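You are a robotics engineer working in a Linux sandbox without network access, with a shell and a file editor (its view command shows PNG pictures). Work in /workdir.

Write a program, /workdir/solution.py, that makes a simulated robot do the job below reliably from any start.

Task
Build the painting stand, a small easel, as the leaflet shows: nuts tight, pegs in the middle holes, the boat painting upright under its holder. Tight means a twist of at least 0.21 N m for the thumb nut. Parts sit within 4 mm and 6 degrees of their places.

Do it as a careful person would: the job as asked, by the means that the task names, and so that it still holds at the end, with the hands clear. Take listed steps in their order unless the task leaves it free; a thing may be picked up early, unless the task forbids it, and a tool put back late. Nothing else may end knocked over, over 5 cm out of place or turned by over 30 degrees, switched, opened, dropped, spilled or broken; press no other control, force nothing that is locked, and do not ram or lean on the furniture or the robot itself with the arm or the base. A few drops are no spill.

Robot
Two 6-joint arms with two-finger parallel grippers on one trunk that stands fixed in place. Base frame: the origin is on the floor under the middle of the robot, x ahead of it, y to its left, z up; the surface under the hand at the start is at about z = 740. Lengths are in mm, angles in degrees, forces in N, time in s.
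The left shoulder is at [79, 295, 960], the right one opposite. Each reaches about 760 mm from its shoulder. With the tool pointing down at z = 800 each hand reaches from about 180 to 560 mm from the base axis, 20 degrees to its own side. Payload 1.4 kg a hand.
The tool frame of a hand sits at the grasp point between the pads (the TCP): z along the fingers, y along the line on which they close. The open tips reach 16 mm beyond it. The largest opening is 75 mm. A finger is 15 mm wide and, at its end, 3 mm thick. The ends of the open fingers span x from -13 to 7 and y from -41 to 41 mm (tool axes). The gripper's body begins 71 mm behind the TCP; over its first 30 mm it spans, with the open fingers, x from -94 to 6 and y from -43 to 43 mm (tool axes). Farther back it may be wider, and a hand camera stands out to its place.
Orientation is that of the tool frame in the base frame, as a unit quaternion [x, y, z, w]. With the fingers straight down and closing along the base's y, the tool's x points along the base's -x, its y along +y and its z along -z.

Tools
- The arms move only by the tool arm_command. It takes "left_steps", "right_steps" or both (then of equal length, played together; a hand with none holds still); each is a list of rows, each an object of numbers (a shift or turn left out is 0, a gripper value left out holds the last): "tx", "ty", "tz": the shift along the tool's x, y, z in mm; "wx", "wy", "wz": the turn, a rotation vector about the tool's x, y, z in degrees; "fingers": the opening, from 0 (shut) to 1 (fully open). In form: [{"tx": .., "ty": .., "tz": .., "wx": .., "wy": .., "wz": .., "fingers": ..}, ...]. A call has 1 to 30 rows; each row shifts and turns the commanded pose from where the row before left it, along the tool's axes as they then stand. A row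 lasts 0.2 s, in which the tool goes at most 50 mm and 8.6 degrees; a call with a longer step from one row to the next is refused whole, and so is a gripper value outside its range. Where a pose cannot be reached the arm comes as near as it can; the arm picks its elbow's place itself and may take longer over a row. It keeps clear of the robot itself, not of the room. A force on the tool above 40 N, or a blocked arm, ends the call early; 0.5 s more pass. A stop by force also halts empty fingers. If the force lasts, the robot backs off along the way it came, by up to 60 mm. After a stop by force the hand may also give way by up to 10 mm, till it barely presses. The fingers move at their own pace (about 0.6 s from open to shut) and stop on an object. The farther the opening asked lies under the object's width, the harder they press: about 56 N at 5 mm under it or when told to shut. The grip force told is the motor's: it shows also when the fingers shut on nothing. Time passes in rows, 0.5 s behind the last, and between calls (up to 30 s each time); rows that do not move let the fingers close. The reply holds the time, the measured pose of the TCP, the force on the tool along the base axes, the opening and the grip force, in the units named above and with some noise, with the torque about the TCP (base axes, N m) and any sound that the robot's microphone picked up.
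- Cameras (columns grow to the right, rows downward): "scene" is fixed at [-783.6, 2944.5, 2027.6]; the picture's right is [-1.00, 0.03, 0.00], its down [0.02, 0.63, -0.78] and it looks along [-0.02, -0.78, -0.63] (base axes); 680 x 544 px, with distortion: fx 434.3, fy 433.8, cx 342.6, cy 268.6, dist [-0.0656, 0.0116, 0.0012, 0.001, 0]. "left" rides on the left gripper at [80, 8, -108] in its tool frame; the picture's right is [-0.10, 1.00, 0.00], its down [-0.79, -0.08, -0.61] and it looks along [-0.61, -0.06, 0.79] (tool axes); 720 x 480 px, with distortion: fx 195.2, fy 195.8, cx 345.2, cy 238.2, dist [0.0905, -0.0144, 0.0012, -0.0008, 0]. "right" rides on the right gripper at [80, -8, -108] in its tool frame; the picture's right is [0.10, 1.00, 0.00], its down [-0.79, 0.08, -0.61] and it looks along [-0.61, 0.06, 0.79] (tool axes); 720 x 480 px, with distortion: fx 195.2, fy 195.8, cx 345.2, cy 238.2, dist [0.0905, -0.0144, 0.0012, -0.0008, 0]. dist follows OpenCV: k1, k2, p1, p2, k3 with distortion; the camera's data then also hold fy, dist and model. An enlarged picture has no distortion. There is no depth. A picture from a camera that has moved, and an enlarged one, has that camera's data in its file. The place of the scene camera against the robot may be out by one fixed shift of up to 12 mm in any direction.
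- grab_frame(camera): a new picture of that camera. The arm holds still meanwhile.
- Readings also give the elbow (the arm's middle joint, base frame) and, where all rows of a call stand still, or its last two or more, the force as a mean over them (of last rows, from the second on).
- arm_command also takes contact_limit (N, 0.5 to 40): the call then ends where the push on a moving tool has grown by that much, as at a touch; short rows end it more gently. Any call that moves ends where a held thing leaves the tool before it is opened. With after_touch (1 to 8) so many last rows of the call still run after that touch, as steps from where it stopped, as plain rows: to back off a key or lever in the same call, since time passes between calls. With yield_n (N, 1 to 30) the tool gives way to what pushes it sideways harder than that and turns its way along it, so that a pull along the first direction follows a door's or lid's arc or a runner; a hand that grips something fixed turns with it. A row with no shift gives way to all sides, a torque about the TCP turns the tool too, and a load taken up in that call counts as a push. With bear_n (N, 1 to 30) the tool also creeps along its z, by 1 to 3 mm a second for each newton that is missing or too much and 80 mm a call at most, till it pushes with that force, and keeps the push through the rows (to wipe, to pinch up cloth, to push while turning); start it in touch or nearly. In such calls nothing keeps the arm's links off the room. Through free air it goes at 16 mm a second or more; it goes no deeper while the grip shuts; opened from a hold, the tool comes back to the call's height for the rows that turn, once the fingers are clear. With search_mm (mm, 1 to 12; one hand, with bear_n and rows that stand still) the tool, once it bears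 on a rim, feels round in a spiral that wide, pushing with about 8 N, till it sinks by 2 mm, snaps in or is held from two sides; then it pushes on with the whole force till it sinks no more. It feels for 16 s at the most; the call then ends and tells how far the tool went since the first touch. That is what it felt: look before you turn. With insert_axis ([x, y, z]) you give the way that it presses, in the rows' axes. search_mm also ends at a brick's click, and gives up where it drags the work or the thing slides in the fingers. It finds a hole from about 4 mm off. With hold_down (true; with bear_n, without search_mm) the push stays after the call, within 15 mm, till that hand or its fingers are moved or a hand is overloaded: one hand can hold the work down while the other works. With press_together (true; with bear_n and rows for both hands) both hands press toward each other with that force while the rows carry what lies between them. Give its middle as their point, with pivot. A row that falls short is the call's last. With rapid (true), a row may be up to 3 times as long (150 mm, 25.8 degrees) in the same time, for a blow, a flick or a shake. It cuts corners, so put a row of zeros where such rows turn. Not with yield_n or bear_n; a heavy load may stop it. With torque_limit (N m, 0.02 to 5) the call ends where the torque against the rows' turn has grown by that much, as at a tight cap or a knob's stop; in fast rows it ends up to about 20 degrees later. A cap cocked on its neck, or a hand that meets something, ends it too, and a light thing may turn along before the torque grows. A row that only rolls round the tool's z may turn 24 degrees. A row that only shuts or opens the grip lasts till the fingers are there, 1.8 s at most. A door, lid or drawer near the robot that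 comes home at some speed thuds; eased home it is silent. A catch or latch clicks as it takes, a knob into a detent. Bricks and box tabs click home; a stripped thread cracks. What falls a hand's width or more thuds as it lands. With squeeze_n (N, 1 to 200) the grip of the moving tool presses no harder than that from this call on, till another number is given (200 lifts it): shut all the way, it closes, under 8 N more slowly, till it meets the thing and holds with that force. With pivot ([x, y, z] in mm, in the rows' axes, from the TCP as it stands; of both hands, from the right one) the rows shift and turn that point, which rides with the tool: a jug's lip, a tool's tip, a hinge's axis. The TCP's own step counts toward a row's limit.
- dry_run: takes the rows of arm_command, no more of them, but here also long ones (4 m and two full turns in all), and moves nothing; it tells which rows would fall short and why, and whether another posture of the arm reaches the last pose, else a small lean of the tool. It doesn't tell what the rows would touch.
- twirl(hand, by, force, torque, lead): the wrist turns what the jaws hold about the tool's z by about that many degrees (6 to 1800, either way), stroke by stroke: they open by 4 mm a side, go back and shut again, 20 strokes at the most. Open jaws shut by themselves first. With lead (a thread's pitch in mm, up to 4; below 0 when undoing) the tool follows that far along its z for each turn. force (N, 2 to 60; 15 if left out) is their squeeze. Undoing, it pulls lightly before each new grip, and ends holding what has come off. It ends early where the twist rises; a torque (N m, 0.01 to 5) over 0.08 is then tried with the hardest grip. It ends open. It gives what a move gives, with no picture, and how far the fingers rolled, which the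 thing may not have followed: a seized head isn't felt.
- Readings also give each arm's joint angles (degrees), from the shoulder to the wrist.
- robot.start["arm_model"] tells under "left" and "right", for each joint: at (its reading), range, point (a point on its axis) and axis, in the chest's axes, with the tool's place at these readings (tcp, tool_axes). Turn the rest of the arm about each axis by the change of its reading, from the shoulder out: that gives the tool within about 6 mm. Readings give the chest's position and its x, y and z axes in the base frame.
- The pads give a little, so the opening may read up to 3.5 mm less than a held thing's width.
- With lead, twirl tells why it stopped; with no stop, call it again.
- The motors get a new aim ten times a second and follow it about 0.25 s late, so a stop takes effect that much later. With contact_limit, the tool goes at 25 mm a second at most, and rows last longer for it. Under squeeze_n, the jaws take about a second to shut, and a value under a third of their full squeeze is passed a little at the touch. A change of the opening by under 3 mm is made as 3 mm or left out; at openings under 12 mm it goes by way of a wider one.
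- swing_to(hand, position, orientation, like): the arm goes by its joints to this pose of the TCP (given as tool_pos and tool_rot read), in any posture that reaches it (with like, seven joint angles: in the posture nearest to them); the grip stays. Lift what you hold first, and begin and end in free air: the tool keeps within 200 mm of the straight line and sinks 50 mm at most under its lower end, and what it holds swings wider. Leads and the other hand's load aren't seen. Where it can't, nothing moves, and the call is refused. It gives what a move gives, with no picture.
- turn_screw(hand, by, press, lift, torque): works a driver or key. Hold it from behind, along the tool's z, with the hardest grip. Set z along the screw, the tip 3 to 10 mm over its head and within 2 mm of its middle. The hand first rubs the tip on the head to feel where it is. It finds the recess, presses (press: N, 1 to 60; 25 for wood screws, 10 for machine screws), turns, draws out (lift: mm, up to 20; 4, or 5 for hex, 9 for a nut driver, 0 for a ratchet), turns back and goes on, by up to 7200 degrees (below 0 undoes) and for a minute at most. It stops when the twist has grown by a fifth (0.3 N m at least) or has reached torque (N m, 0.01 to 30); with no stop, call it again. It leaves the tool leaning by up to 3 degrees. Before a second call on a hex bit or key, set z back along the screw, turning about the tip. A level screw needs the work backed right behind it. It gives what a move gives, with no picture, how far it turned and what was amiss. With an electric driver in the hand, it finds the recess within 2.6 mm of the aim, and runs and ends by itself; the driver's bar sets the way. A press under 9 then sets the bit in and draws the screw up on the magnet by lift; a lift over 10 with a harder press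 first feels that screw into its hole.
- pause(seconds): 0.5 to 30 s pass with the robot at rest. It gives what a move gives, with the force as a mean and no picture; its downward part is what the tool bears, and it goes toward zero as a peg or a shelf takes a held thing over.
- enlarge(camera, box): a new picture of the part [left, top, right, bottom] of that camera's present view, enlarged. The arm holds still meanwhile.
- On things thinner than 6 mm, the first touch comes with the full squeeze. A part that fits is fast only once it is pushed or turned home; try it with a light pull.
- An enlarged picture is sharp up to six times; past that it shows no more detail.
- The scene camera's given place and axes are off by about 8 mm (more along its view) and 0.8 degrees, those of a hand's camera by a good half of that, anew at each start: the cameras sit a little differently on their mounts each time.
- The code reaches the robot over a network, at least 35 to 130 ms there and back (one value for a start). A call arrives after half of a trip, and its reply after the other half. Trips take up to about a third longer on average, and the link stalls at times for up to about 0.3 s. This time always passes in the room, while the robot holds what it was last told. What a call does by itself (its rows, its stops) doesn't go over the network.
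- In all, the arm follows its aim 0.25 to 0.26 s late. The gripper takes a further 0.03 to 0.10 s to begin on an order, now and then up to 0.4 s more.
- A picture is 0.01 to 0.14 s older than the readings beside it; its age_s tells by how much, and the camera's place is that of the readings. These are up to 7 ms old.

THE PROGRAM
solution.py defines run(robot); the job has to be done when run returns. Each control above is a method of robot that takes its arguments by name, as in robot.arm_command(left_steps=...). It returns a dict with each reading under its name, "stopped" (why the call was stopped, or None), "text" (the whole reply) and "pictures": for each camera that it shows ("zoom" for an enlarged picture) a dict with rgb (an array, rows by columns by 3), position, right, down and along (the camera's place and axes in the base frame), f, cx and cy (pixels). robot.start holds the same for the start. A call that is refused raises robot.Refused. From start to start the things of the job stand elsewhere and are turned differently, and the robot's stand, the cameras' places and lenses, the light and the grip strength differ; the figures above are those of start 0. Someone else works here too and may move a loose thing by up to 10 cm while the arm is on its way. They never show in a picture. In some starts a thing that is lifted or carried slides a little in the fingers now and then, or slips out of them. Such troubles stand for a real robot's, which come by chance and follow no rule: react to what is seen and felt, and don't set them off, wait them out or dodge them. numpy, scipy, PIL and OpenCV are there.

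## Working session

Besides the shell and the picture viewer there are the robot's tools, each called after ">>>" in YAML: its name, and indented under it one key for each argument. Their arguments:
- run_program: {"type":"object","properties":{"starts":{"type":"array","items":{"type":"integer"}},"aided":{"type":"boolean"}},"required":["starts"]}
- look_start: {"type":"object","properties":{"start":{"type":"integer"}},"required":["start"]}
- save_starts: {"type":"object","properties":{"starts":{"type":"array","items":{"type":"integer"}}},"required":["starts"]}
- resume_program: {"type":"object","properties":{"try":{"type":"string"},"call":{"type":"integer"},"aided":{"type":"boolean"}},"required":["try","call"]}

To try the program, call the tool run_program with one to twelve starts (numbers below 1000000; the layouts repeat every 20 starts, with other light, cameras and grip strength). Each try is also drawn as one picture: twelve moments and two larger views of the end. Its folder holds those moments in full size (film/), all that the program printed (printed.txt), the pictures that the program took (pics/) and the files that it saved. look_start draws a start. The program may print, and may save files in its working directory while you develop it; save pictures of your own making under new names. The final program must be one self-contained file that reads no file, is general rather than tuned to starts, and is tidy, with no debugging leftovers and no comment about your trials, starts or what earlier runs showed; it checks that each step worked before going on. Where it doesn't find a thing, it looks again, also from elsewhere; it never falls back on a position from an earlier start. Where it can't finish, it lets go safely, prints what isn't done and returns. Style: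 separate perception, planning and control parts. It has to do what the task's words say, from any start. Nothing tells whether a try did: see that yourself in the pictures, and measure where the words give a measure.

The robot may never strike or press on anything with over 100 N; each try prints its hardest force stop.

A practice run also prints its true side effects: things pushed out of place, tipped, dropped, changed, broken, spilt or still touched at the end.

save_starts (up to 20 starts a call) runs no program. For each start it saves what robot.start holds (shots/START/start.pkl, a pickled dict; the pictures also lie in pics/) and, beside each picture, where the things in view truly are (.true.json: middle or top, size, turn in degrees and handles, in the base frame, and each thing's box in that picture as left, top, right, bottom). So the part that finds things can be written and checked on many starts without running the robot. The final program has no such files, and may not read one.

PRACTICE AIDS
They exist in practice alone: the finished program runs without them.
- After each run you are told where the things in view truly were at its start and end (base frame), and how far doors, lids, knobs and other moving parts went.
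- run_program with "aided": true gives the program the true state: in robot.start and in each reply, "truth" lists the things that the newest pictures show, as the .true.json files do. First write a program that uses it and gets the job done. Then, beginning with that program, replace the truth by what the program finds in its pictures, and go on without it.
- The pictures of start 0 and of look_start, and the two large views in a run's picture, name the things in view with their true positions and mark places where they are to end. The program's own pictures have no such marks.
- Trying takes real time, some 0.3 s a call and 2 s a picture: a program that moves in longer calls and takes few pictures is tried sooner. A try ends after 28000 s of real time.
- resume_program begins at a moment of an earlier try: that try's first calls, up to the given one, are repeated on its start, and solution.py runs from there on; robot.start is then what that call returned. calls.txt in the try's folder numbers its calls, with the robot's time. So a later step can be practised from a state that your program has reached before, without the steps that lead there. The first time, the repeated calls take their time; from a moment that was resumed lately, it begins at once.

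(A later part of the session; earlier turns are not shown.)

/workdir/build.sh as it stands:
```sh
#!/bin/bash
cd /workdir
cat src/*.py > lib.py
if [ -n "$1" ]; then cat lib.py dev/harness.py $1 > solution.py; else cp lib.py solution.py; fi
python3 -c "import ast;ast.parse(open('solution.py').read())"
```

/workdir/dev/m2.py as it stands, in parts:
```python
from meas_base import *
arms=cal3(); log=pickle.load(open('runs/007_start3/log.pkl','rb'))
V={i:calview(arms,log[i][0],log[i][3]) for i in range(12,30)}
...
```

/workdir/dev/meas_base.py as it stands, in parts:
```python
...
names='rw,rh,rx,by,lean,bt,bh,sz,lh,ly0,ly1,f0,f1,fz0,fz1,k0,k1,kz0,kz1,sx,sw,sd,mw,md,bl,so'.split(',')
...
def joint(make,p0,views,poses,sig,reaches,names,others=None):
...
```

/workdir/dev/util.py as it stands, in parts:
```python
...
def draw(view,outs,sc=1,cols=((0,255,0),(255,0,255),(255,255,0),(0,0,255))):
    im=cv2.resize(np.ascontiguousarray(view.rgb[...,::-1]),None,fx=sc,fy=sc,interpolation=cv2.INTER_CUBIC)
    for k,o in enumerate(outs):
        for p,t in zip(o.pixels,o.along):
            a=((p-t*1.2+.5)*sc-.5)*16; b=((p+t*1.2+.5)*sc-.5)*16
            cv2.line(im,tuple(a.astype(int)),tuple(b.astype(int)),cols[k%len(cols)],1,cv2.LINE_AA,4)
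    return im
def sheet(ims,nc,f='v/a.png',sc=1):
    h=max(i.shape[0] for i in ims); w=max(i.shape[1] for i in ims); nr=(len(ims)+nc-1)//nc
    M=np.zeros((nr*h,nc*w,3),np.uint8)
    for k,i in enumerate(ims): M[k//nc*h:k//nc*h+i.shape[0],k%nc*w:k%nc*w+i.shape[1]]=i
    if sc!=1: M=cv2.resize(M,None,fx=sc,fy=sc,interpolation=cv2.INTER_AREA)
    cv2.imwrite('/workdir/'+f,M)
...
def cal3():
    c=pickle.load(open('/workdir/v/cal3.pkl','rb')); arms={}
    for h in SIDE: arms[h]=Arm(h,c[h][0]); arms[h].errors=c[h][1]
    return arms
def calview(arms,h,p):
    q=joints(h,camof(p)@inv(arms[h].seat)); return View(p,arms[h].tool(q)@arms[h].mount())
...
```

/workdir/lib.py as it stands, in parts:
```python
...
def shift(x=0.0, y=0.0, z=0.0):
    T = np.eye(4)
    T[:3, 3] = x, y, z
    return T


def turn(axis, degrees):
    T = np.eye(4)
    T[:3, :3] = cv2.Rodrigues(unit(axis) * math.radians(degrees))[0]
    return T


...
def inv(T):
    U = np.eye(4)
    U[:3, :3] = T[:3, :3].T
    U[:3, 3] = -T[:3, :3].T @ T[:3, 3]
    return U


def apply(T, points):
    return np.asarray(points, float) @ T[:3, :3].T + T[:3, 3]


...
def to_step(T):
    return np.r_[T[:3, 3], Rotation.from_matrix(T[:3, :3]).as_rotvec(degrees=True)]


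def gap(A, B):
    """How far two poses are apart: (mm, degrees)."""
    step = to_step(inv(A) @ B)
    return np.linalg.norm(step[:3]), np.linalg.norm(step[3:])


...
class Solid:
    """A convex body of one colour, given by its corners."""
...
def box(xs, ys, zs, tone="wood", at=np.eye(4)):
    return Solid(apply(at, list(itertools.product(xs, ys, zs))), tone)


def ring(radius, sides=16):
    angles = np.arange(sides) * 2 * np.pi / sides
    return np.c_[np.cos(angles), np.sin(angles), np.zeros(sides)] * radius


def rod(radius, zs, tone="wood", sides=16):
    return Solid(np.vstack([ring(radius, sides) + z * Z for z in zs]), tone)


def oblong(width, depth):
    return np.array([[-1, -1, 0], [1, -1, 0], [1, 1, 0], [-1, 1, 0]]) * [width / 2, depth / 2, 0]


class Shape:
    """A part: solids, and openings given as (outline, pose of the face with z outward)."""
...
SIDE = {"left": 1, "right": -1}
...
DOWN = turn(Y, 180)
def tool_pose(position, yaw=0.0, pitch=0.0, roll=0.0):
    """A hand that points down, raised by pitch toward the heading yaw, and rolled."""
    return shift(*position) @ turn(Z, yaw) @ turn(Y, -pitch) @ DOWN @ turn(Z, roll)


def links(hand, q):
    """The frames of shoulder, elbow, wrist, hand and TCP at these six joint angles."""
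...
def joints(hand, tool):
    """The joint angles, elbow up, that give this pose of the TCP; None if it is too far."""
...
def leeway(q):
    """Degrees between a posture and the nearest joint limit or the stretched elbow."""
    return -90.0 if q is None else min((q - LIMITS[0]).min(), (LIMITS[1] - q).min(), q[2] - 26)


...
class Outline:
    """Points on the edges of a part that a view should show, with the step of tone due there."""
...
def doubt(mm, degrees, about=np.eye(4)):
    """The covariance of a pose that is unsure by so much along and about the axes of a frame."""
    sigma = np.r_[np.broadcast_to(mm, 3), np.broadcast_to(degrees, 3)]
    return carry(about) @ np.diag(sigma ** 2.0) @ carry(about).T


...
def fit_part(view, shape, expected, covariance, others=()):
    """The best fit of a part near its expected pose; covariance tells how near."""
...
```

View /workdir/v/a.png

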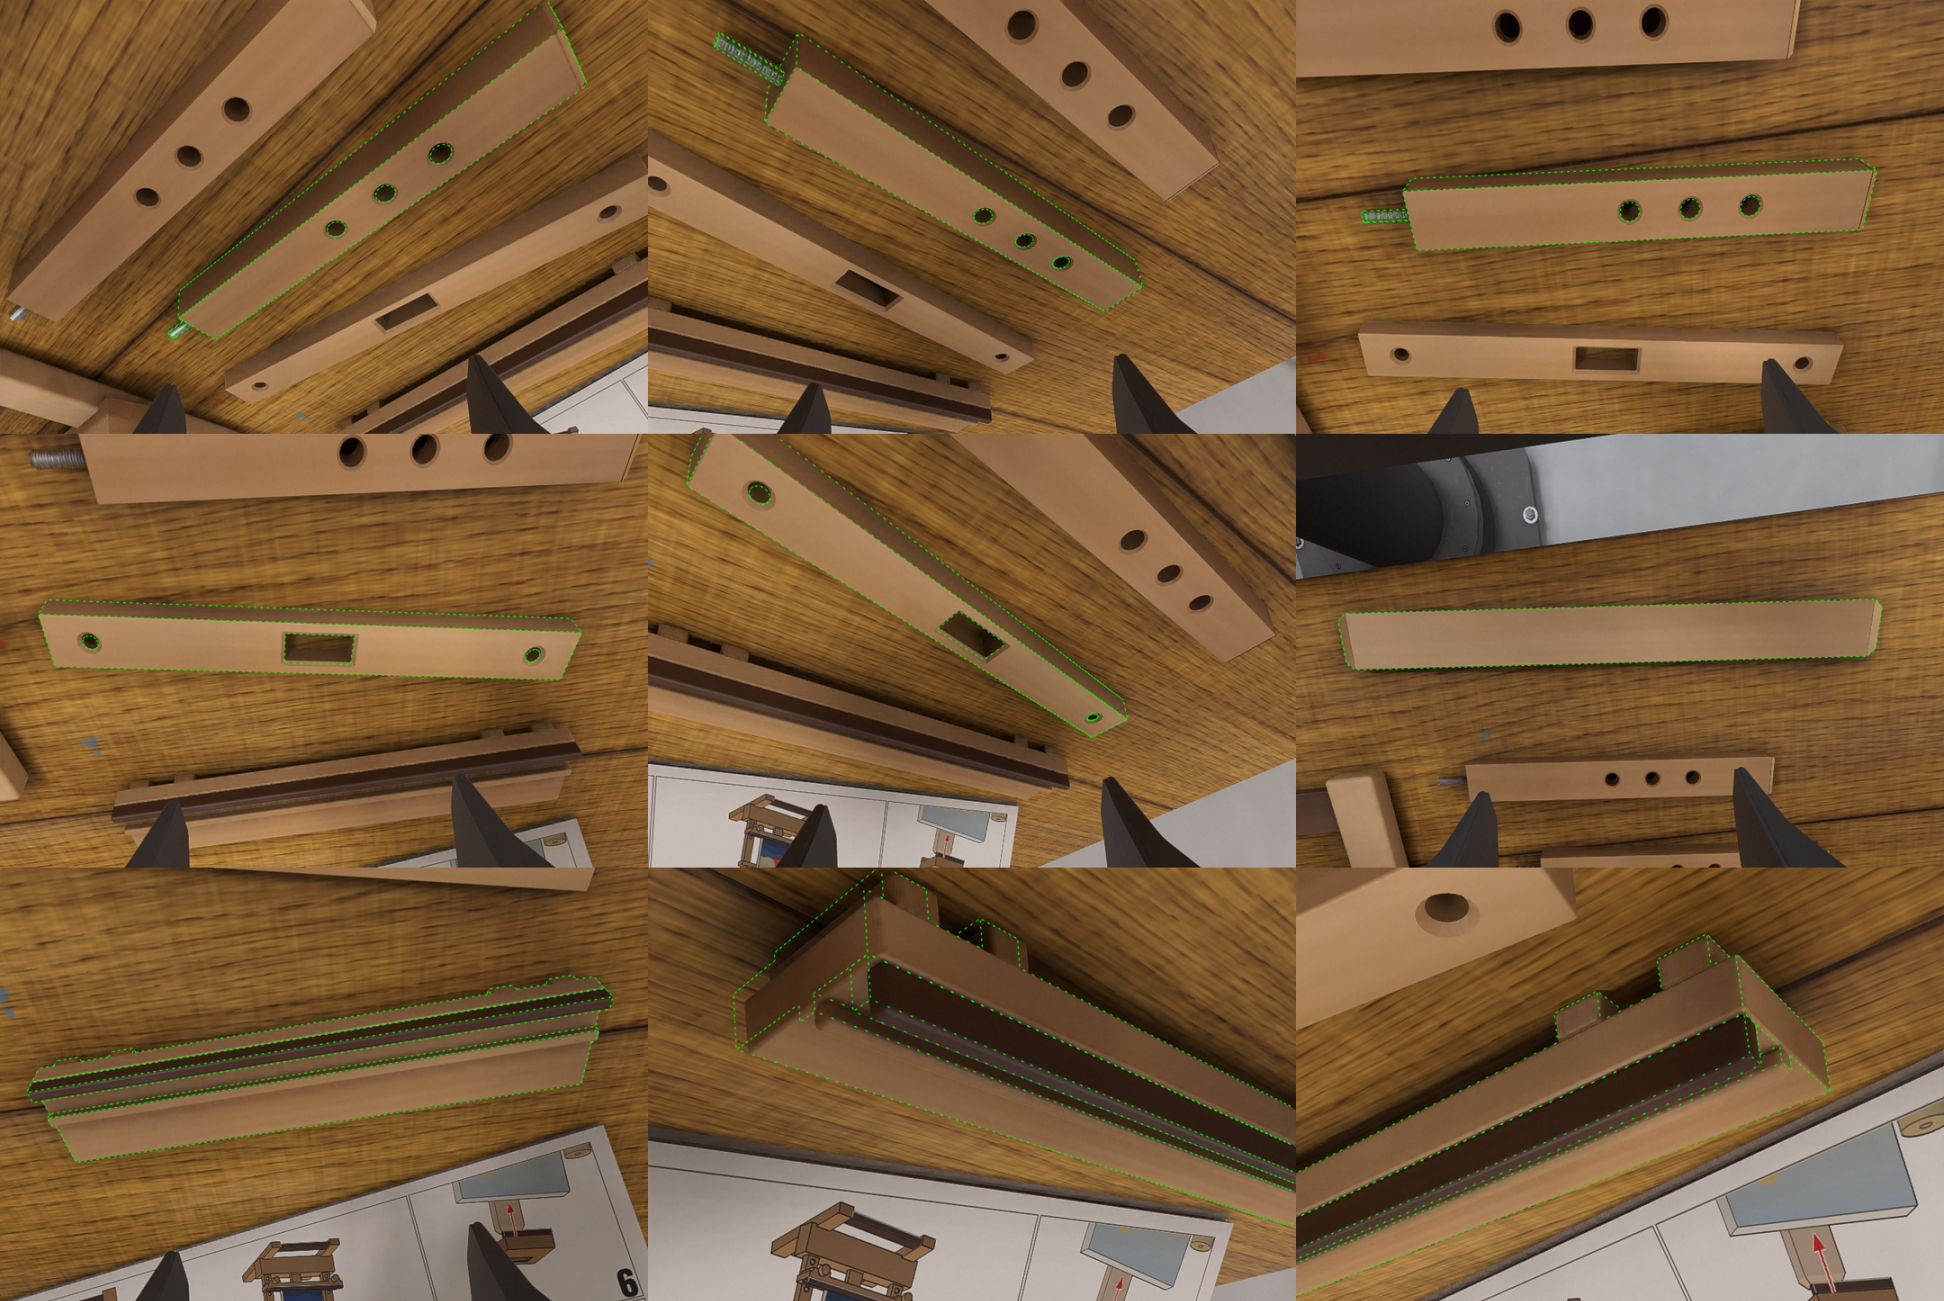

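```bash
cd /workdir && cat > dev/m1.py <<'E'
from util import *
arms=cal3(); log=pickle.load(open('runs/007_start3/log.pkl','rb'))
ims=[]
for i in [12,13,14,15,16,17,18,19,0]:
    h,tag,r,p=log[i]
    im=np.ascontiguousarray(p['rgb'][...,::-1]); im=(255*(im/255.)**.7).astype(np.uint8); cv2.putText(im,str(i),(5,20),0,.7,(0,255,0),2); ims.append(im)
sheet(ims,3,sc=.8)
E
python3 dev/m1.py; cat >> dev/util.py <<'E'
def truth(s):
    d={}
    for f in sorted(glob.glob(f'/workdir/shots/{s}/pics/*.true.json')):
        for t in json.load(open(f))['things']:
            l=d.setdefault(t['name'],[])
            if not any(np.allclose(t['centre'],o['centre'],atol=2) for o in l): l.append(t)
    return d
E
python3 - <<'E'
import sys; sys.path.insert(0,'dev')
from util import *
for s in range(20):
    d=truth(s); f=lambda n:' '.join('(%d,%d,%d|%d)'%(*t['centre'][:2],t['yaw'],min(math.hypot(t['centre'][0]-60,t['centre'][1]-y) for y in(300,-300))) for t in d.get(n,[]))
    print(s,'B',f('easel base'),'P',f('boat painting'),'N',f('thumb nut'),'R',f('peg rest'),'H',f('canvas holder'),'L',f('canvas ledge'))
E
```

```text
0 B (449,26,176|475) P (652,-179,-101|604) N (276,-151,-84|262) (670,-296,-91|610) R (437,-227,-88|384) H (311,-219,-168|263) L (589,315,-88|529)
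1 B (445,-19,176|476) P (461,-310,-74|401) N (268,69,-123|310) (282,-301,-21|222) R (256,-215,-95|213) H (370,-428,-78|335) L (473,302,-94|413)
2 B (462,46,-179|475) P (656,-262,-90|597) N (675,-31,89|671) (394,-343,-104|336) R (524,-213,-87|472) H (332,-215,-122|284) L (565,344,-93|506)
3 B (413,52,-91|431) P (564,-225,-88|509) N (277,-128,91|276) (486,-305,173|426) R (426,-176,-121|386) H (328,-379,-25|279) L (556,336,-88|497)
4 B (406,44,98|430) P (498,-240,-101|442) N (218,152,-11|216) (401,-287,-65|341) R (295,-192,-87|258) H (256,-371,89|208) L (460,343,-93|402)
5 B (450,92,89|442) P (639,-92,-88|615) N (256,-282,136|196) R (400,-109,-109|389) H (463,-238,114|407) L (506,411,-88|459)
6 B (495,38,-82|507) P (599,-236,-78|542) N (299,-86,173|320) (291,-326,35|232) R (355,-237,-79|301) H (589,-393,-167|537) L (557,352,-92|499)
7 B (308,-38,78|360) P (548,-203,-118|497) N (232,-259,-56|176) (256,-399,-107|219) R (323,-296,-74|263) H (409,-427,-64|371) L (429,284,-90|369)
8 B (328,-30,17|380) P (557,-189,-86|509) N (253,-278,-149|194) (470,-350,178|413) R (440,-264,-66|381) H (336,-524,-157|355) L (488,299,-81|428)
9 B (501,-118,93|477) P (680,-321,-80|620) N (344,-73,97|363) (505,-426,2|462) R (406,-319,-87|346) H (554,-536,116|547) L (639,253,-95|580)
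10 B (438,-50,-86|453) P (627,-272,-100|567) N (504,-276,-79|444) (433,-430,-51|395) R (394,-296,-88|334) H (363,-515,-113|371) L (508,241,91|451)
11 B (452,-4,-91|491) P (540,-248,-107|482) N (241,-191,60|211) (449,-306,75|389) R (323,-253,-80|267) H (400,-424,55|361) L (568,295,94|508)
12 B (443,-21,-84|473) P (510,-314,-100|450) N (238,32,-66|321) (274,-196,39|237) R (321,-291,-89|261) H (394,-431,-124|358) L (539,264,-77|480)
13 B (491,-129,79|463) P (641,-428,-63|594) N (337,-325,145|278) (648,-534,-9|632) R (496,-379,-91|443) H (387,-519,-14|393) L (629,168,-83|584)
14 B (380,-141,-3|357) P (494,-432,-98|453) N (195,-281,-96|136) (191,-559,70|290) R (309,-369,-124|258) H (201,-434,-166|194) L (471,158,85|434)
15 B (352,33,88|395) P (469,-229,-84|415) N (175,-61,-11|265) (304,-324,98|245) R (339,-230,-53|287) H (389,-344,-17|331) L (521,259,-91|462)
16 B (521,18,98|540) P (485,-233,-106|430) N (214,37,-164|304) (288,-391,102|245) R (325,-200,-76|283) H (205,-350,-82|153) L (435,386,-76|384)
17 B (306,-144,169|291) P (489,-398,-85|440) N (241,-315,-100|181) (215,-385,55|176) R (350,-350,-83|294) H (281,-539,-119|325) L (481,212,-96|430)
18 B (459,-42,-91|475) P (679,-321,-117|619) N (335,-291,-69|275) (293,-402,167|254) R (477,-325,-72|417) H (364,-385,-164|315) L (567,259,-84|508)
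19 B (352,45,-175|387) P (514,-240,-128|457) N (197,-152,-93|201) (427,-404,-77|381) R (397,-166,-98|362) H (321,-346,35|265) L (468,358,85|412)
```

View /workdir/v/a.png

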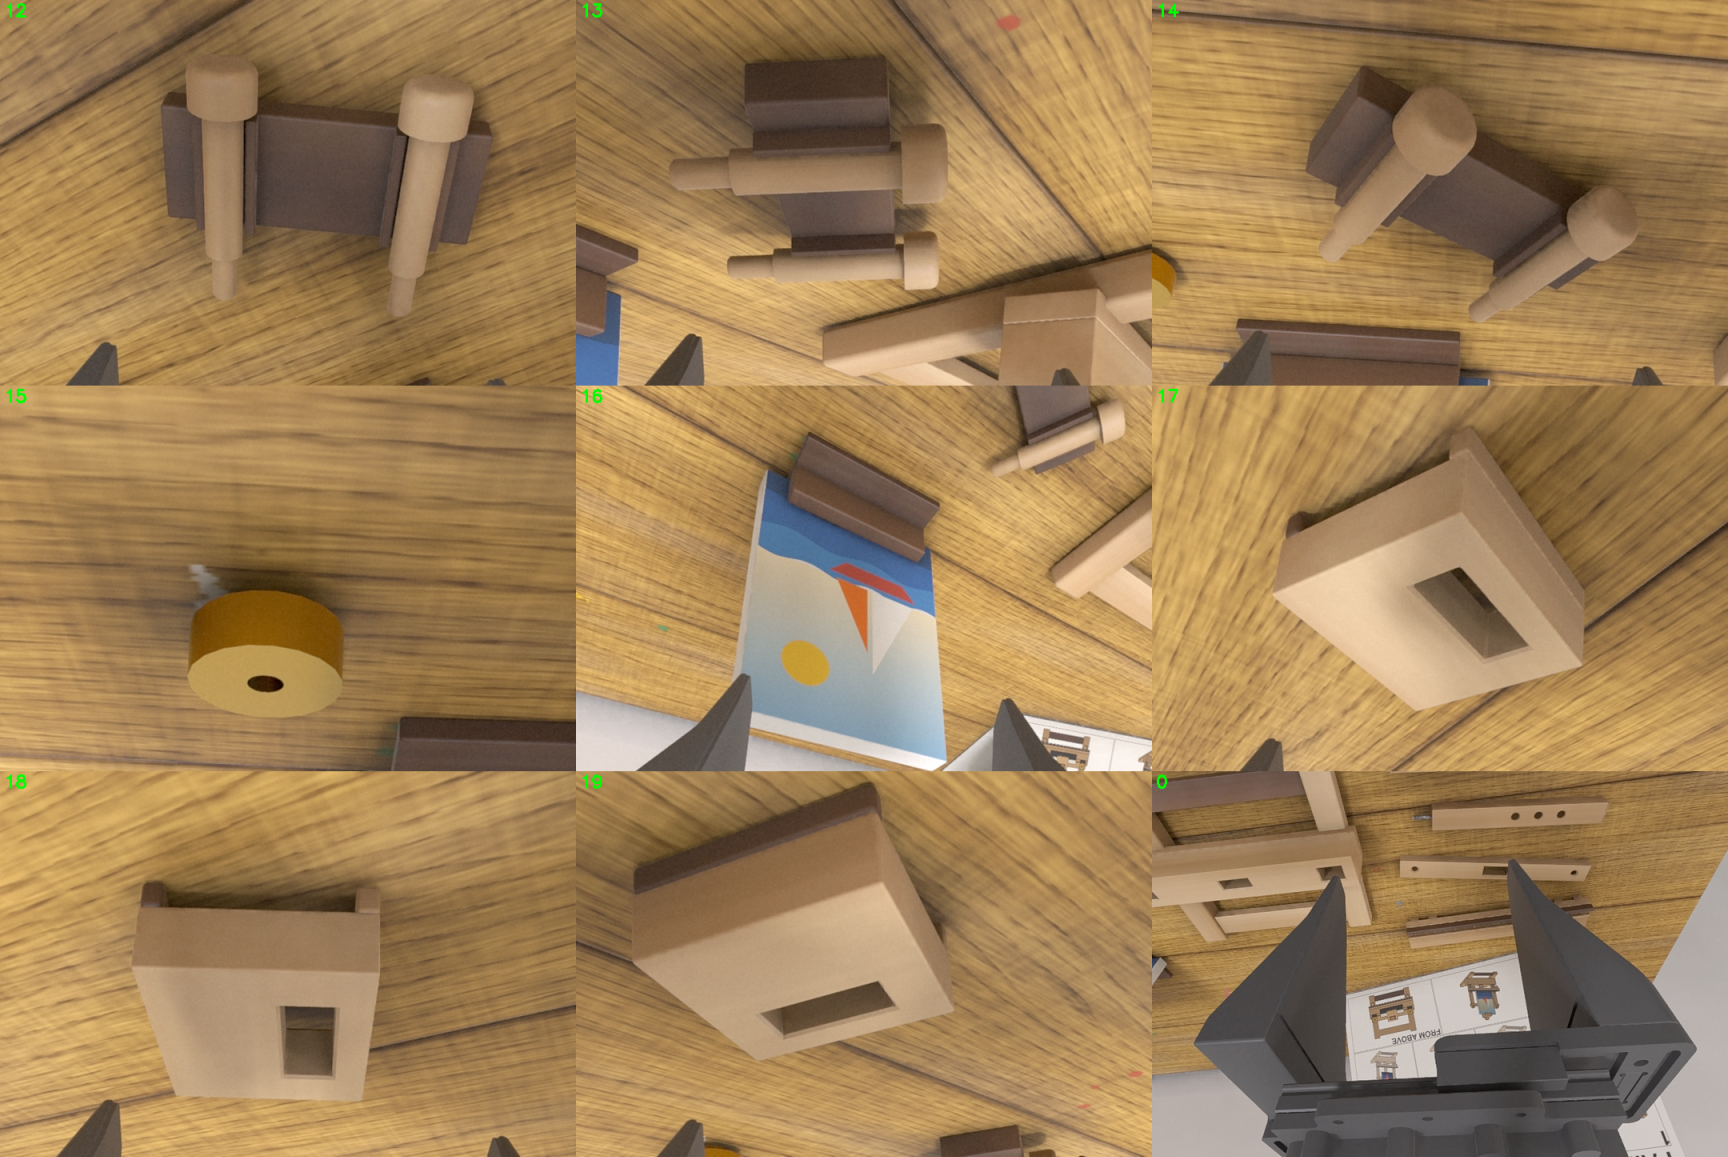

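```bash
cd /workdir && cat > dev/m3.py <<'E'
from meas_base import *
arms=cal3(); log=pickle.load(open('runs/007_start3/log.pkl','rb'))
V={i:calview(arms,log[i][0],log[i][3]) for i in range(12,30)}
ims=[]
def go(make,p0,sig,P,idx,names,n=2,reaches=[12,8,6,5,4,3]):
    p0=np.array(p0,float); views=[V[i] for i in idx]
    poses=[fit_part(v,make(p0),P,doubt(2.5,1)).pose for v in views]
    p,poses=joint(make,p0,views,poses,np.array(sig,float)*np.ones(len(p0)),reaches,names.split(','))
    for Q in poses: print(to_step(inv(P)@Q))
    ims.extend([draw(v,[Outline(v,make(p),Q)]) for v,Q in zip(views,poses)][:n])
def holder(p):
    w,z0,h,f1,b0,sy,sw,sd,lw=p
    return Shape([box((-w/2,w/2),(-26,26),(z0,h)),box((-lw/2,lw/2),(-26,f1),(0,z0),'dark'),box((-lw/2,lw/2),(b0,26),(0,z0))],[(oblong(sw,sd),shift(0,sy,h))])
go(holder,[56,7,23,-21,21,11.5,30.5,12.5,56],[.1,1,.2,1,1,1,1,1,1],shift(328,-379,740)@turn(Z,-25),(17,18,19),'w,z0,h,f1,b0,sy,sw,sd,lw',3)
def pegs(p):
    hr,hl,sr,sl,tr,dx,y0,h,rx0,rx1,rh=p; s=[]
    for a in(-1,1):
        T=shift(a*dx,y0,18)@turn(X,-90)
        s+=[Solid(apply(T,b.corners)) for b in (rod(hr,(0,hl)),rod(sr,(hl,hl+sl)),rod(tr,(hl+sl,75)))]
        s+=[box((a*dx+b*rx0,a*dx+b*rx1),(-18,18),(h,rh),'dark') for b in(-1,1)]
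    return Shape(s+[box((-50,50),(-18,18),(0,h),'dark')])
go(pegs,[10,12,6.25,47,4.2,30.5,-32,11.7,7,10,18],[.1,1,.5,1,.5,1,2,1,1,1,.3],shift(426,-176,740)@turn(Z,-121),(12,13,14),'hr,hl,sr,sl,tr,dx,y0,h,rx0,rx1,rh',3)
def paint(p):
    h,y0,y1,w=p
    return Shape([box((-65,65),(-8,8),(6,186),'canvas'),box((-50,50),(-40,40),(0,h),'dark')]+[box((-w,w),(a*y0,a*y1),(h,30),'dark') for a in(-1,1)])
go(paint,[6,9,19,50],[.5,1,3,1],shift(564,-225,740)@turn(Z,-88),(16,),'h,y0,y1,w')
def nut(p):
    r,z0,hr=p
    return Shape([rod(r,(z0,14),'brass',20),rod(8,(0,z0),'brass')],[(ring(hr,12),shift(z=14))])
go(nut,[14,4,3.2],[.05,3,1],shift(486,-305,740),(15,),'r,z0,hr')
sheet(ims,3,sc=.8)
E
python3 dev/m3.py
```

```text
0.62 w=56.1(0.1), z0=6.7(0.0), h=22.1(0.1), f1=-21.2(0.1), b0=20.9(0.1), sy=11.0(0.0), sw=30.9(0.2), sd=12.6(0.1), lw=55.3(0.1)
[-1.44 -0.9   0.48 -0.43 -0.29 -0.26]
[-1.17 -0.56  0.93 -0.2  -0.35 -0.23]
[-0.32 -0.17  0.38  0.28 -0.19 -0.2 ]
0.51 hr=10.1(0.0), hl=11.3(0.1), sr=6.1(0.0), sl=46.1(0.1), tr=4.1(0.0), dx=30.5(0.0), y0=-32.3(0.1), h=11.1(0.1), rx0=6.1(0.1), rx1=9.1(0.0), rh=17.5(0.1)
[-0.01 -0.04 -0.93  0.26 -0.07 -0.26]
[ 0.3   0.21 -0.81  0.16 -0.22 -0.49]
[-0.79  0.65 -1.2   0.14 -0.02 -0.04]
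0.53 h=4.9(0.3), y0=9.6(0.2), y1=20.6(0.2), w=50.1(0.2)
[ 1.08  0.14 -0.12  0.44 -0.19 -0.51]
0.73 r=14.0(0.0), z0=4.2(0.1), hr=3.0(0.1)
[-0.22 -0.54 -0.76 -0.06 -0.6  -7.35]
```

View /workdir/v/a.png

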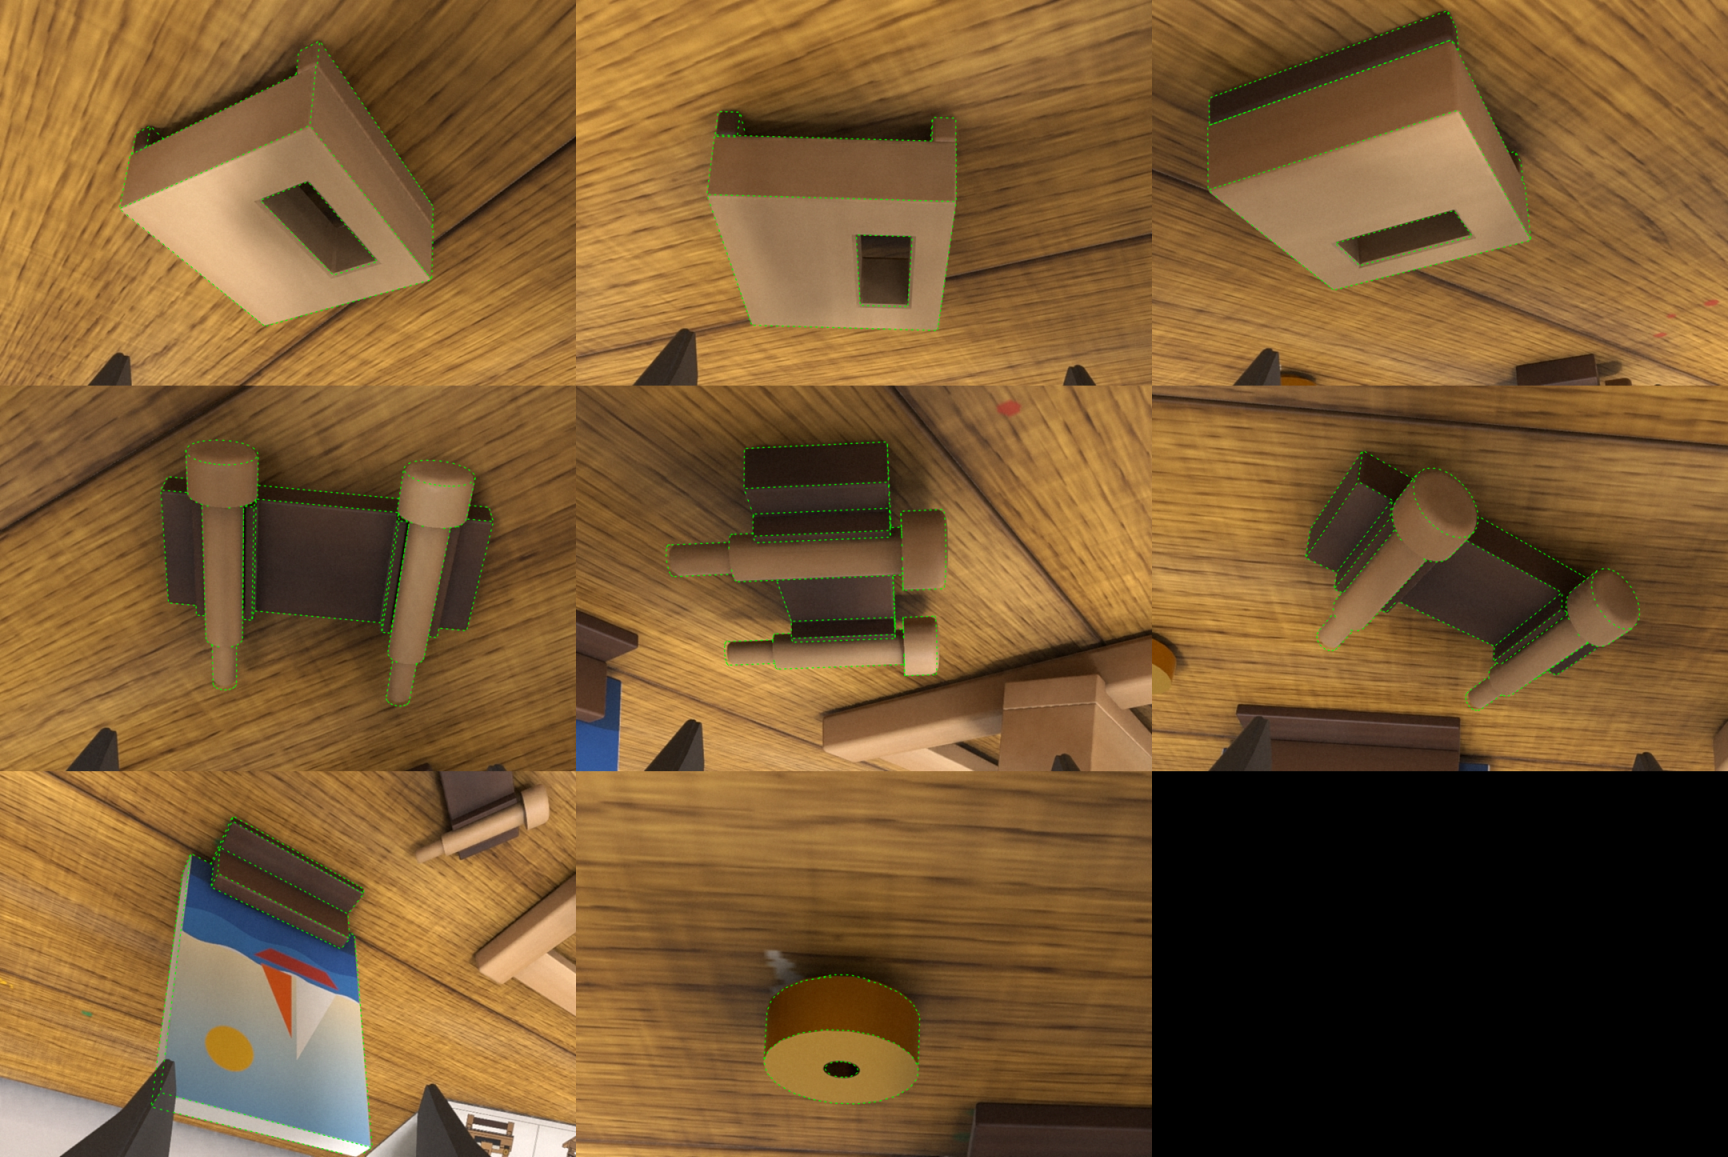

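```bash
cd /workdir && cat > src/20_kit.py <<'E'


# =============================================================================
# The kit. A part's x is the easel's width, its -y the front and its z is up.
# =============================================================================

TABLE = 740.0
BEAM = shift(0, -9.3, 65.4) @ turn(X, -8)        # the top of the base's beam; the easel's own axes
FRONT = turn(X, 90)                              # a face that looks to the front
SPAN, SOCKET_DEPTH = 100.0, 30.0


def stick(width, depth, levels):
    """A bar along z; levels are (z, how much narrower it is there on each side)."""
    return Solid(np.vstack([oblong(width - 2 * less, depth - 2 * less) + z * Z for z, less in levels]))


def both(solid):
    return [solid, Solid(solid.corners * (-1, 1, 1), solid.tone)]


BASE = Shape(
    [*both(box((85, 115), (-110, 110), (3, 19.7))),
     box((-85, 85), (-102.9, -75.2), (6, 16.8), "dark"), box((-85, 85), (70.2, 100.5), (5.1, 16.4)),
     box((-125, 125), (-20.2, 20.2), (-51.5, 0), at=BEAM)],
    [(oblong(24, 18), BEAM @ shift(-SPAN, -0.5)), (oblong(24, 18), BEAM @ shift(SPAN, -0.5)),
     (oblong(30, 12), BEAM @ shift(0, -0.5))])
UPRIGHT = Shape([stick(24, 18, [(0, 1.5), (2.5, 0), (190, 0)]), rod(2.5, (190, 211), "steel", 8)],
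                [(ring(4.1, 12), shift(0, -9, z) @ FRONT) for z in (50, 75, 100)])
RAIL = Shape([box((-118, 118), (-12, 12), (0, 14))],
             [(ring(3.2, 12), shift(x, 0, 14)) for x in (-SPAN, SPAN)] + [(oblong(30.5, 13.6), shift(z=14))])
NUT = Shape([rod(14, (4, 14), "brass", 20), rod(8, (0, 4), "brass", 12)], [(ring(3, 12), shift(z=14))])
MAST = Shape([stick(30, 12, [(0, 3), (6, 0), (304, 0), (310, 3)])])
PEG = Shape([rod(10, (0, 11.6)), rod(6.1, (11.6, 58)), rod(4.1, (58, 75), sides=12)])
LEDGE = Shape([box((-125, 125), (-22, 22), (8, 20)), box((-125, 125), (-22, -17), (20, 29), "dark"),
               box((-125, 125), (-5.8, -1), (20, 23.7)),
               *both(box((81.7, 92.8), (-21, 14.7), (0, 8))), *both(box((107.5, 119), (-21, 14.7), (0, 8)))])
PAINTING = Shape([box((-65, 65), (-8, 8), (0, 180), "canvas")])
HOLDER = Shape([box((-28, 28), (-26, 26), (7, 22.6)), box((-28, 28), (-26, -21), (0, 7), "dark"),
                box((-28, 28), (21, 26), (0, 7))], [(oblong(31, 12.6), shift(0, 11, 22.6))])
PEG_REST = Shape([box((-50, 50), (-18, 18), (0, 11.5), "dark"),
                  *(rib for x in (21.4, 36.6) for rib in both(box((x, x + 3), (-18, 18), (11.5, 17.8), "dark")))])
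PAINTING_REST = Shape([box((-50, 50), (-40, 40), (0, 5.5), "dark"),
                       *(box((-50, 50), (9.5 * s, 20.5 * s), (5.5, 30), "dark") for s in (-1, 1))])
E
./build.sh; cat > dev/reach1.py <<'E'
from util import *
def best(h,P,way,stroke):
    # P: 4x4 with z along stud; returns best min leeway over stroke
    L=np.array([leeway(joints(h,P@turn(Z,a)@DOWN)) for a in range(0,360,15)])
    n=stroke//15+1
    return max(np.roll(L,-k)[:n].min() for k in range(24))
for face in (180,160,135,110,90,0,-90,-135):
    print('facing',face)
    for y in (100,50,0,-50,-100):
        row=''
        for x in (300,350,400,450,500):
            E=shift(x,y,740)@turn(Z,face+90)@BEAM
            row+='   '+'/'.join('%3d%s'%max((min(best(h,E@shift(s*100,0,z),0,90) for z in (194,206)),h[0]) for h in SIDE) for s in(-1,1))
        print('%4d'%y,row)
E
python3 dev/reach1.py
```

```text
facing 180
 100     -2l/-22r    -7l/-58l   -17l/-90r   -59l/-90r   -90r/-90r
  50     -3l/-10r    -9l/-36r   -23l/-58r   -57l/-90r   -90r/-90r
   0     -6l/ -6r   -13l/-13r   -59l/-59r   -90r/-90r   -90r/-90r
 -50    -10l/ -3r   -36l/ -9r   -58l/-23r   -90r/-57r   -90r/-90r
-100    -22r/ -2r   -58l/ -7r   -90r/-17r   -90r/-59r   -90r/-90r
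facing 160
 100     -6l/ -7r   -13l/-20r   -57l/-61r   -90r/-90r   -90r/-90r
  50     -9l/ -2r   -19l/-10r   -59l/-39r   -90r/-55r   -90r/-90r
   0    -13l/  0r   -49l/ -5r   -90r/-15r   -90r/-61r   -90r/-90r
 -50    -34l/  0r   -60l/ -3r   -90r/ -9r   -90r/-39r   -90r/-90r
-100    -30r/  0r   -59r/ -2r   -90r/ -7r   -90r/-19r   -90r/-60r
facing 135
 100    -12l/  0r   -37l/ -6r   -90r/-28r   -90r/-57r   -90r/-90r
  50    -19l/  3r   -60l/  0r   -90r/ -7r   -90r/-34r   -90r/-59r
   0    -53l/  5r   -90r/  1r   -90r/ -3r   -90r/-12r   -90r/-58r
 -50    -57r/  5r   -90r/  3r   -90r/ -1r   -90r/ -8r   -90r/-34r
-100    -17r/  3r   -60r/  2r   -90r/  0r   -90r/ -6r   -90r/-20r
facing 110
 100    -19l/  3r   -59l/ -2r   -90r/-12l   -90r/-26l   -90r/-59l
  50    -58l/  7r   -90r/  3r   -90r/ -1r   -90r/-15r   -90r/-59r
   0    -56r/  9r   -90r/  7r   -90r/  2r   -90r/ -3r   -90r/-25r
 -50    -28r/  9r   -58r/  7r   -90r/  5r   -90r/  0r   -90r/-10r
-100     -8r/  7r   -52r/  7r   -90r/  5r   -90r/  1r   -90r/ -6r
facing 90
 100    -22l/  1r   -59l/ -2l   -90r/ -4l   -90r/-10l   -90r/-22l
  50    -57l/  7r   -90r/  4r   -90r/ -1r   -90r/-14r   -90r/-57l
   0    -20r/ 10r   -57r/  8r   -90r/  4r   -90r/ -1r   -90r/-20r
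 -50     -5r/ 11r   -60r/ 10r   -90r/  7r   -90r/  2r   -90r/ -5r
-100     -1r/ 11r   -20r/ 10r   -56r/  8r   -90r/  5r   -90r/ -1r
facing 0
 100      2r/ 12l    -2r/ 12l   -14r/ 10l   -57r/  5l   -90r/ -6l
  50      7r/ 11l     4r/ 10l    -1r/  8l   -22r/  1l   -60r/-18l
   0     10r/ 10l     8r/  8l     4r/  4l    -3r/ -3l   -49r/-49l
 -50     11r/  7l    10r/  4l     8r/ -1l     1r/-22l   -18r/-60l
-100     12r/  2r    12r/ -2r    10r/-14r     5r/-57r    -6r/-90r
facing -90
 100     11l/ -1l    10l/-20l     8l/-56l     5l/-90r    -1l/-90r
  50     11l/ -5l    10l/-60l     7l/-90r     2l/-90r    -5l/-90r
   0     10l/-20l     8l/-57l     4l/-90r    -1l/-90r   -20l/-90r
 -50      7l/-57r     4l/-90r    -1l/-90r   -14l/-90r   -57r/-90r
-100      1l/-22r    -2r/-59r    -4r/-90r   -10r/-90r   -22r/-90r
facing -135
 100      3l/-17l     2l/-60l     0l/-90r    -6l/-90r   -20l/-90r
  50      5l/-57l     3l/-90r    -1l/-90r    -8l/-90r   -34l/-90r
   0      5l/-53r     1l/-90r    -3l/-90r   -12l/-90r   -58l/-90r
 -50      3l/-19r     0l/-60r    -7l/-90r   -34l/-90r   -59l/-90r
-100      0l/-12r    -6l/-37r   -28l/-90r   -57l/-90r   -90r/-90r
```

```bash
cd /workdir && cat > dev/t3.py <<'E'
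import time,pickle
def rd(r,h):
    T=shift(*r[h+'_tool_pos']); T[:3,:3]=Rotation.from_quat(r[h+'_tool_rot']).as_matrix(); return T
def run(robot):
    np.set_printoptions(precision=2,suppress=True,linewidth=170)
    st={'r':robot.start}; cmd={h:rd(robot.start,h) for h in SIDE}; log=[]
    print(list(robot.start.keys()))
    def rows_to(h,q1):
        q0=joints(h,cmd[h]); n=1
        while True:
            P=[links(h,q0+(q1-q0)*k/n)[-1] for k in range(n+1)]
            if all(gap(a,b)[0]<45 and gap(a,b)[1]<8 for a,b in zip(P,P[1:])): break
            n+=1
        return [dict(zip(['tx','ty','tz','wx','wy','wz'],map(float,to_step(inv(a)@b)))) for a,b in zip(P,P[1:])]
    def go(h,q1,tag,pad=0,**kw):
        r=robot.arm_command(**{h+'_steps':rows_to(h,q1)+[{'tx':0}]*pad},**kw); cmd[h]=links(h,q1)[-1]
        log.append((tag,h,q1,dict(r))); 
        if r['stopped']: print(tag,r['text'])
        return r
    rng=np.random.default_rng(0); h='right'
    print(robot.dry_run(right_steps=[{'tz':10}]))
    for T in (tool_pose((330,-200,1000),10,20),tool_pose((450,-250,1050),0,65),tool_pose((330,-420,900),-30,10)):
        q=joints(h,T); r=go(h,q,'big'); 
        go(h,q,'still',3)
        for k in range(14):
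            q=q+rng.uniform(-1,1,6)*(3 if k<4 else 1 if k<9 else .4); r=go(h,q,'small')
            if k%4==0: go(h,q,'still',3)
    print(r['text'])
    pickle.dump(log,open('log.pkl','wb'))
    for x in range(100,260,30):
        for z in (800,900,1000,1100,1200,1300):
            T=tool_pose((x+120,-60,z),50,45); s=to_step(inv(cmd[h])@T)
            r=robot.dry_run(right_steps=[dict(zip(['tx','ty','tz','wx','wy','wz'],map(float,s)))]); print(x+120,z,round(leeway(joints(h,T))),r['text'][:150])
E
./build.sh dev/t3.py
```

```text
(no output)
```

>>> run_program:
  starts: [3]
  aided: true

```text
start 3: the program ran to its end; ended at 62 s after 97 calls; force stops 0; side effects: none; picture: runs/008_start3/film.png
truly, at the start (base frame, mm): easel base middle [413.0, 52.0, 775.0], turned -91.0 degrees; easel upright middle [325.0, 309.0, 749.0], turned -5.0 degrees; ledge peg middle [446.0, -153.0, 758.0], turned -121.0 degrees; easel upright middle [392.0, 344.0, 749.0], turned -5.0 degrees; ledge peg middle [414.0, -205.0, 758.0], turned -121.0 degrees; easel mast middle [242.0, 322.0, 746.0], turned -5.0 degrees; cross rail middle [464.0, 332.0, 747.0], turned -100.0 degrees; canvas ledge middle [556.0, 336.0, 755.0], turned -88.0 degrees; canvas holder middle [328.0, -379.0, 751.0], turned -25.0 degrees; boat painting middle [564.0, -225.0, 836.0], turned -88.0 degrees; thumb nut middle [277.0, -128.0, 747.0], turned 91.0 degrees; thumb nut middle [486.0, -305.0, 747.0], turned 173.0 degrees; peg rest middle [426.0, -176.0, 749.0], turned -121.0 degrees; slotted rest middle [564.0, -225.0, 755.0], turned -88.0 degrees
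truly, at the end (base frame, mm): easel base middle [413.0, 52.0, 775.0], turned -91.0 degrees; easel upright middle [325.0, 309.0, 749.0], turned -5.0 degrees; ledge peg middle [446.0, -153.0, 758.0], turned -121.0 degrees; easel upright middle [392.0, 344.0, 749.0], turned -5.0 degrees; ledge peg middle [414.0, -205.0, 758.0], turned -121.0 degrees; easel mast middle [242.0, 322.0, 746.0], turned -5.0 degrees; cross rail middle [464.0, 332.0, 747.0], turned -100.0 degrees; canvas ledge middle [556.0, 336.0, 755.0], turned -88.0 degrees; canvas holder middle [328.0, -379.0, 751.0], turned -25.0 degrees; boat painting middle [564.0, -225.0, 836.0], turned -88.0 degrees; thumb nut middle [277.0, -128.0, 747.0], turned 91.0 degrees; thumb nut middle [486.0, -305.0, 747.0], turned 173.0 degrees; peg rest middle [426.0, -176.0, 749.0], turned -121.0 degrees; slotted rest middle [564.0, -225.0, 755.0], turned -88.0 degrees
 z of: [120.0, -130.0]
chest position: [0.1, -0.0, 960.0]
chest axes: [[1.0, 0.0, 0.0], [0.0, 1.0, 0.0], [0.0, 0.0, 1.0]]
220 800 12 right hand would fall short: row 1 (row 1: the arm would meet the robot's body; short by 86.0 mm and 21.0 degrees; no clear posture reaches the last p
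220 900 25 every row is in reach
220 1000 45 every row is in reach
220 1100 34 every row is in reach
220 1200 10 every row is in reach
220 1300 -90 right hand would fall short: row 1 (row 1: joint 4 at its end (1 is at the shoulder); short by 187.0 mm and 29.0 degrees; no clear posture reaches the
250 800 16 right hand would fall short: row 1 (row 1: the arm would meet the robot's body; short by 85.0 mm and 21.0 degrees; no clear posture reaches the last p
250 900 28 every row is in reach
250 1000 48 every row is in reach
250 1100 35 every row is in reach
250 1200 12 every row is in reach
250 1300 -90 right hand would fall short: row 1 (row 1: joint 4 at its end (1 is at the shoulder); short by 176.0 mm and 28.0 degrees; no clear posture reaches the
280 800 20 right hand would fall short: row 1 (row 1: the arm would meet the robot's body; short by 74.0 mm and 19.0 degrees; another posture of the arm reaches 
280 900 31 every row is in reach
280 1000 50 every row is in reach
280 1100 37 every row is in reach
280 1200 12 every row is in reach
280 1300 -90 right hand would fall short: row 1 (row 1: joint 4 at its end (1 is at the shoulder); short by 167.0 mm and 27.0 degrees; no clear posture reaches the
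310 800 25 every row is in reach
310 900 36 every row is in reach
310 1000 54 every row is in reach
310 1100 37 every row is in reach
310 1200 12 every row is in reach
310 1300 -90 right hand would fall short: row 1 (row 1: joint 4 at its end (1 is at the shoulder); short by 167.0 mm and 27.0 degrees; no clear posture reaches the
340 800 31 every row is in reach
340 900 40 every row is in reach
340 1000 58 every row is in reach
340 1100 38 every row is in reach
340 1200 11 every row is in reach
340 1300 -90 right hand would fall short: row 1 (row 1: joint 4 at its end (1 is at the shoulder); short by 172.0 mm and 28.0 degrees; no clear posture reaches the
370 800 37 every row is in reach
370 900 46 every row is in reach
370 1000 61 every row is in reach
370 1100 38 every row is in reach
370 1200 8 every row is in reach
370 1300 -90 right hand would fall short: row 1 (row 1: joint 4 at its end (1 is at the shoulder); short by 178.0 mm and 28.0 degrees; no clear posture reaches the
```

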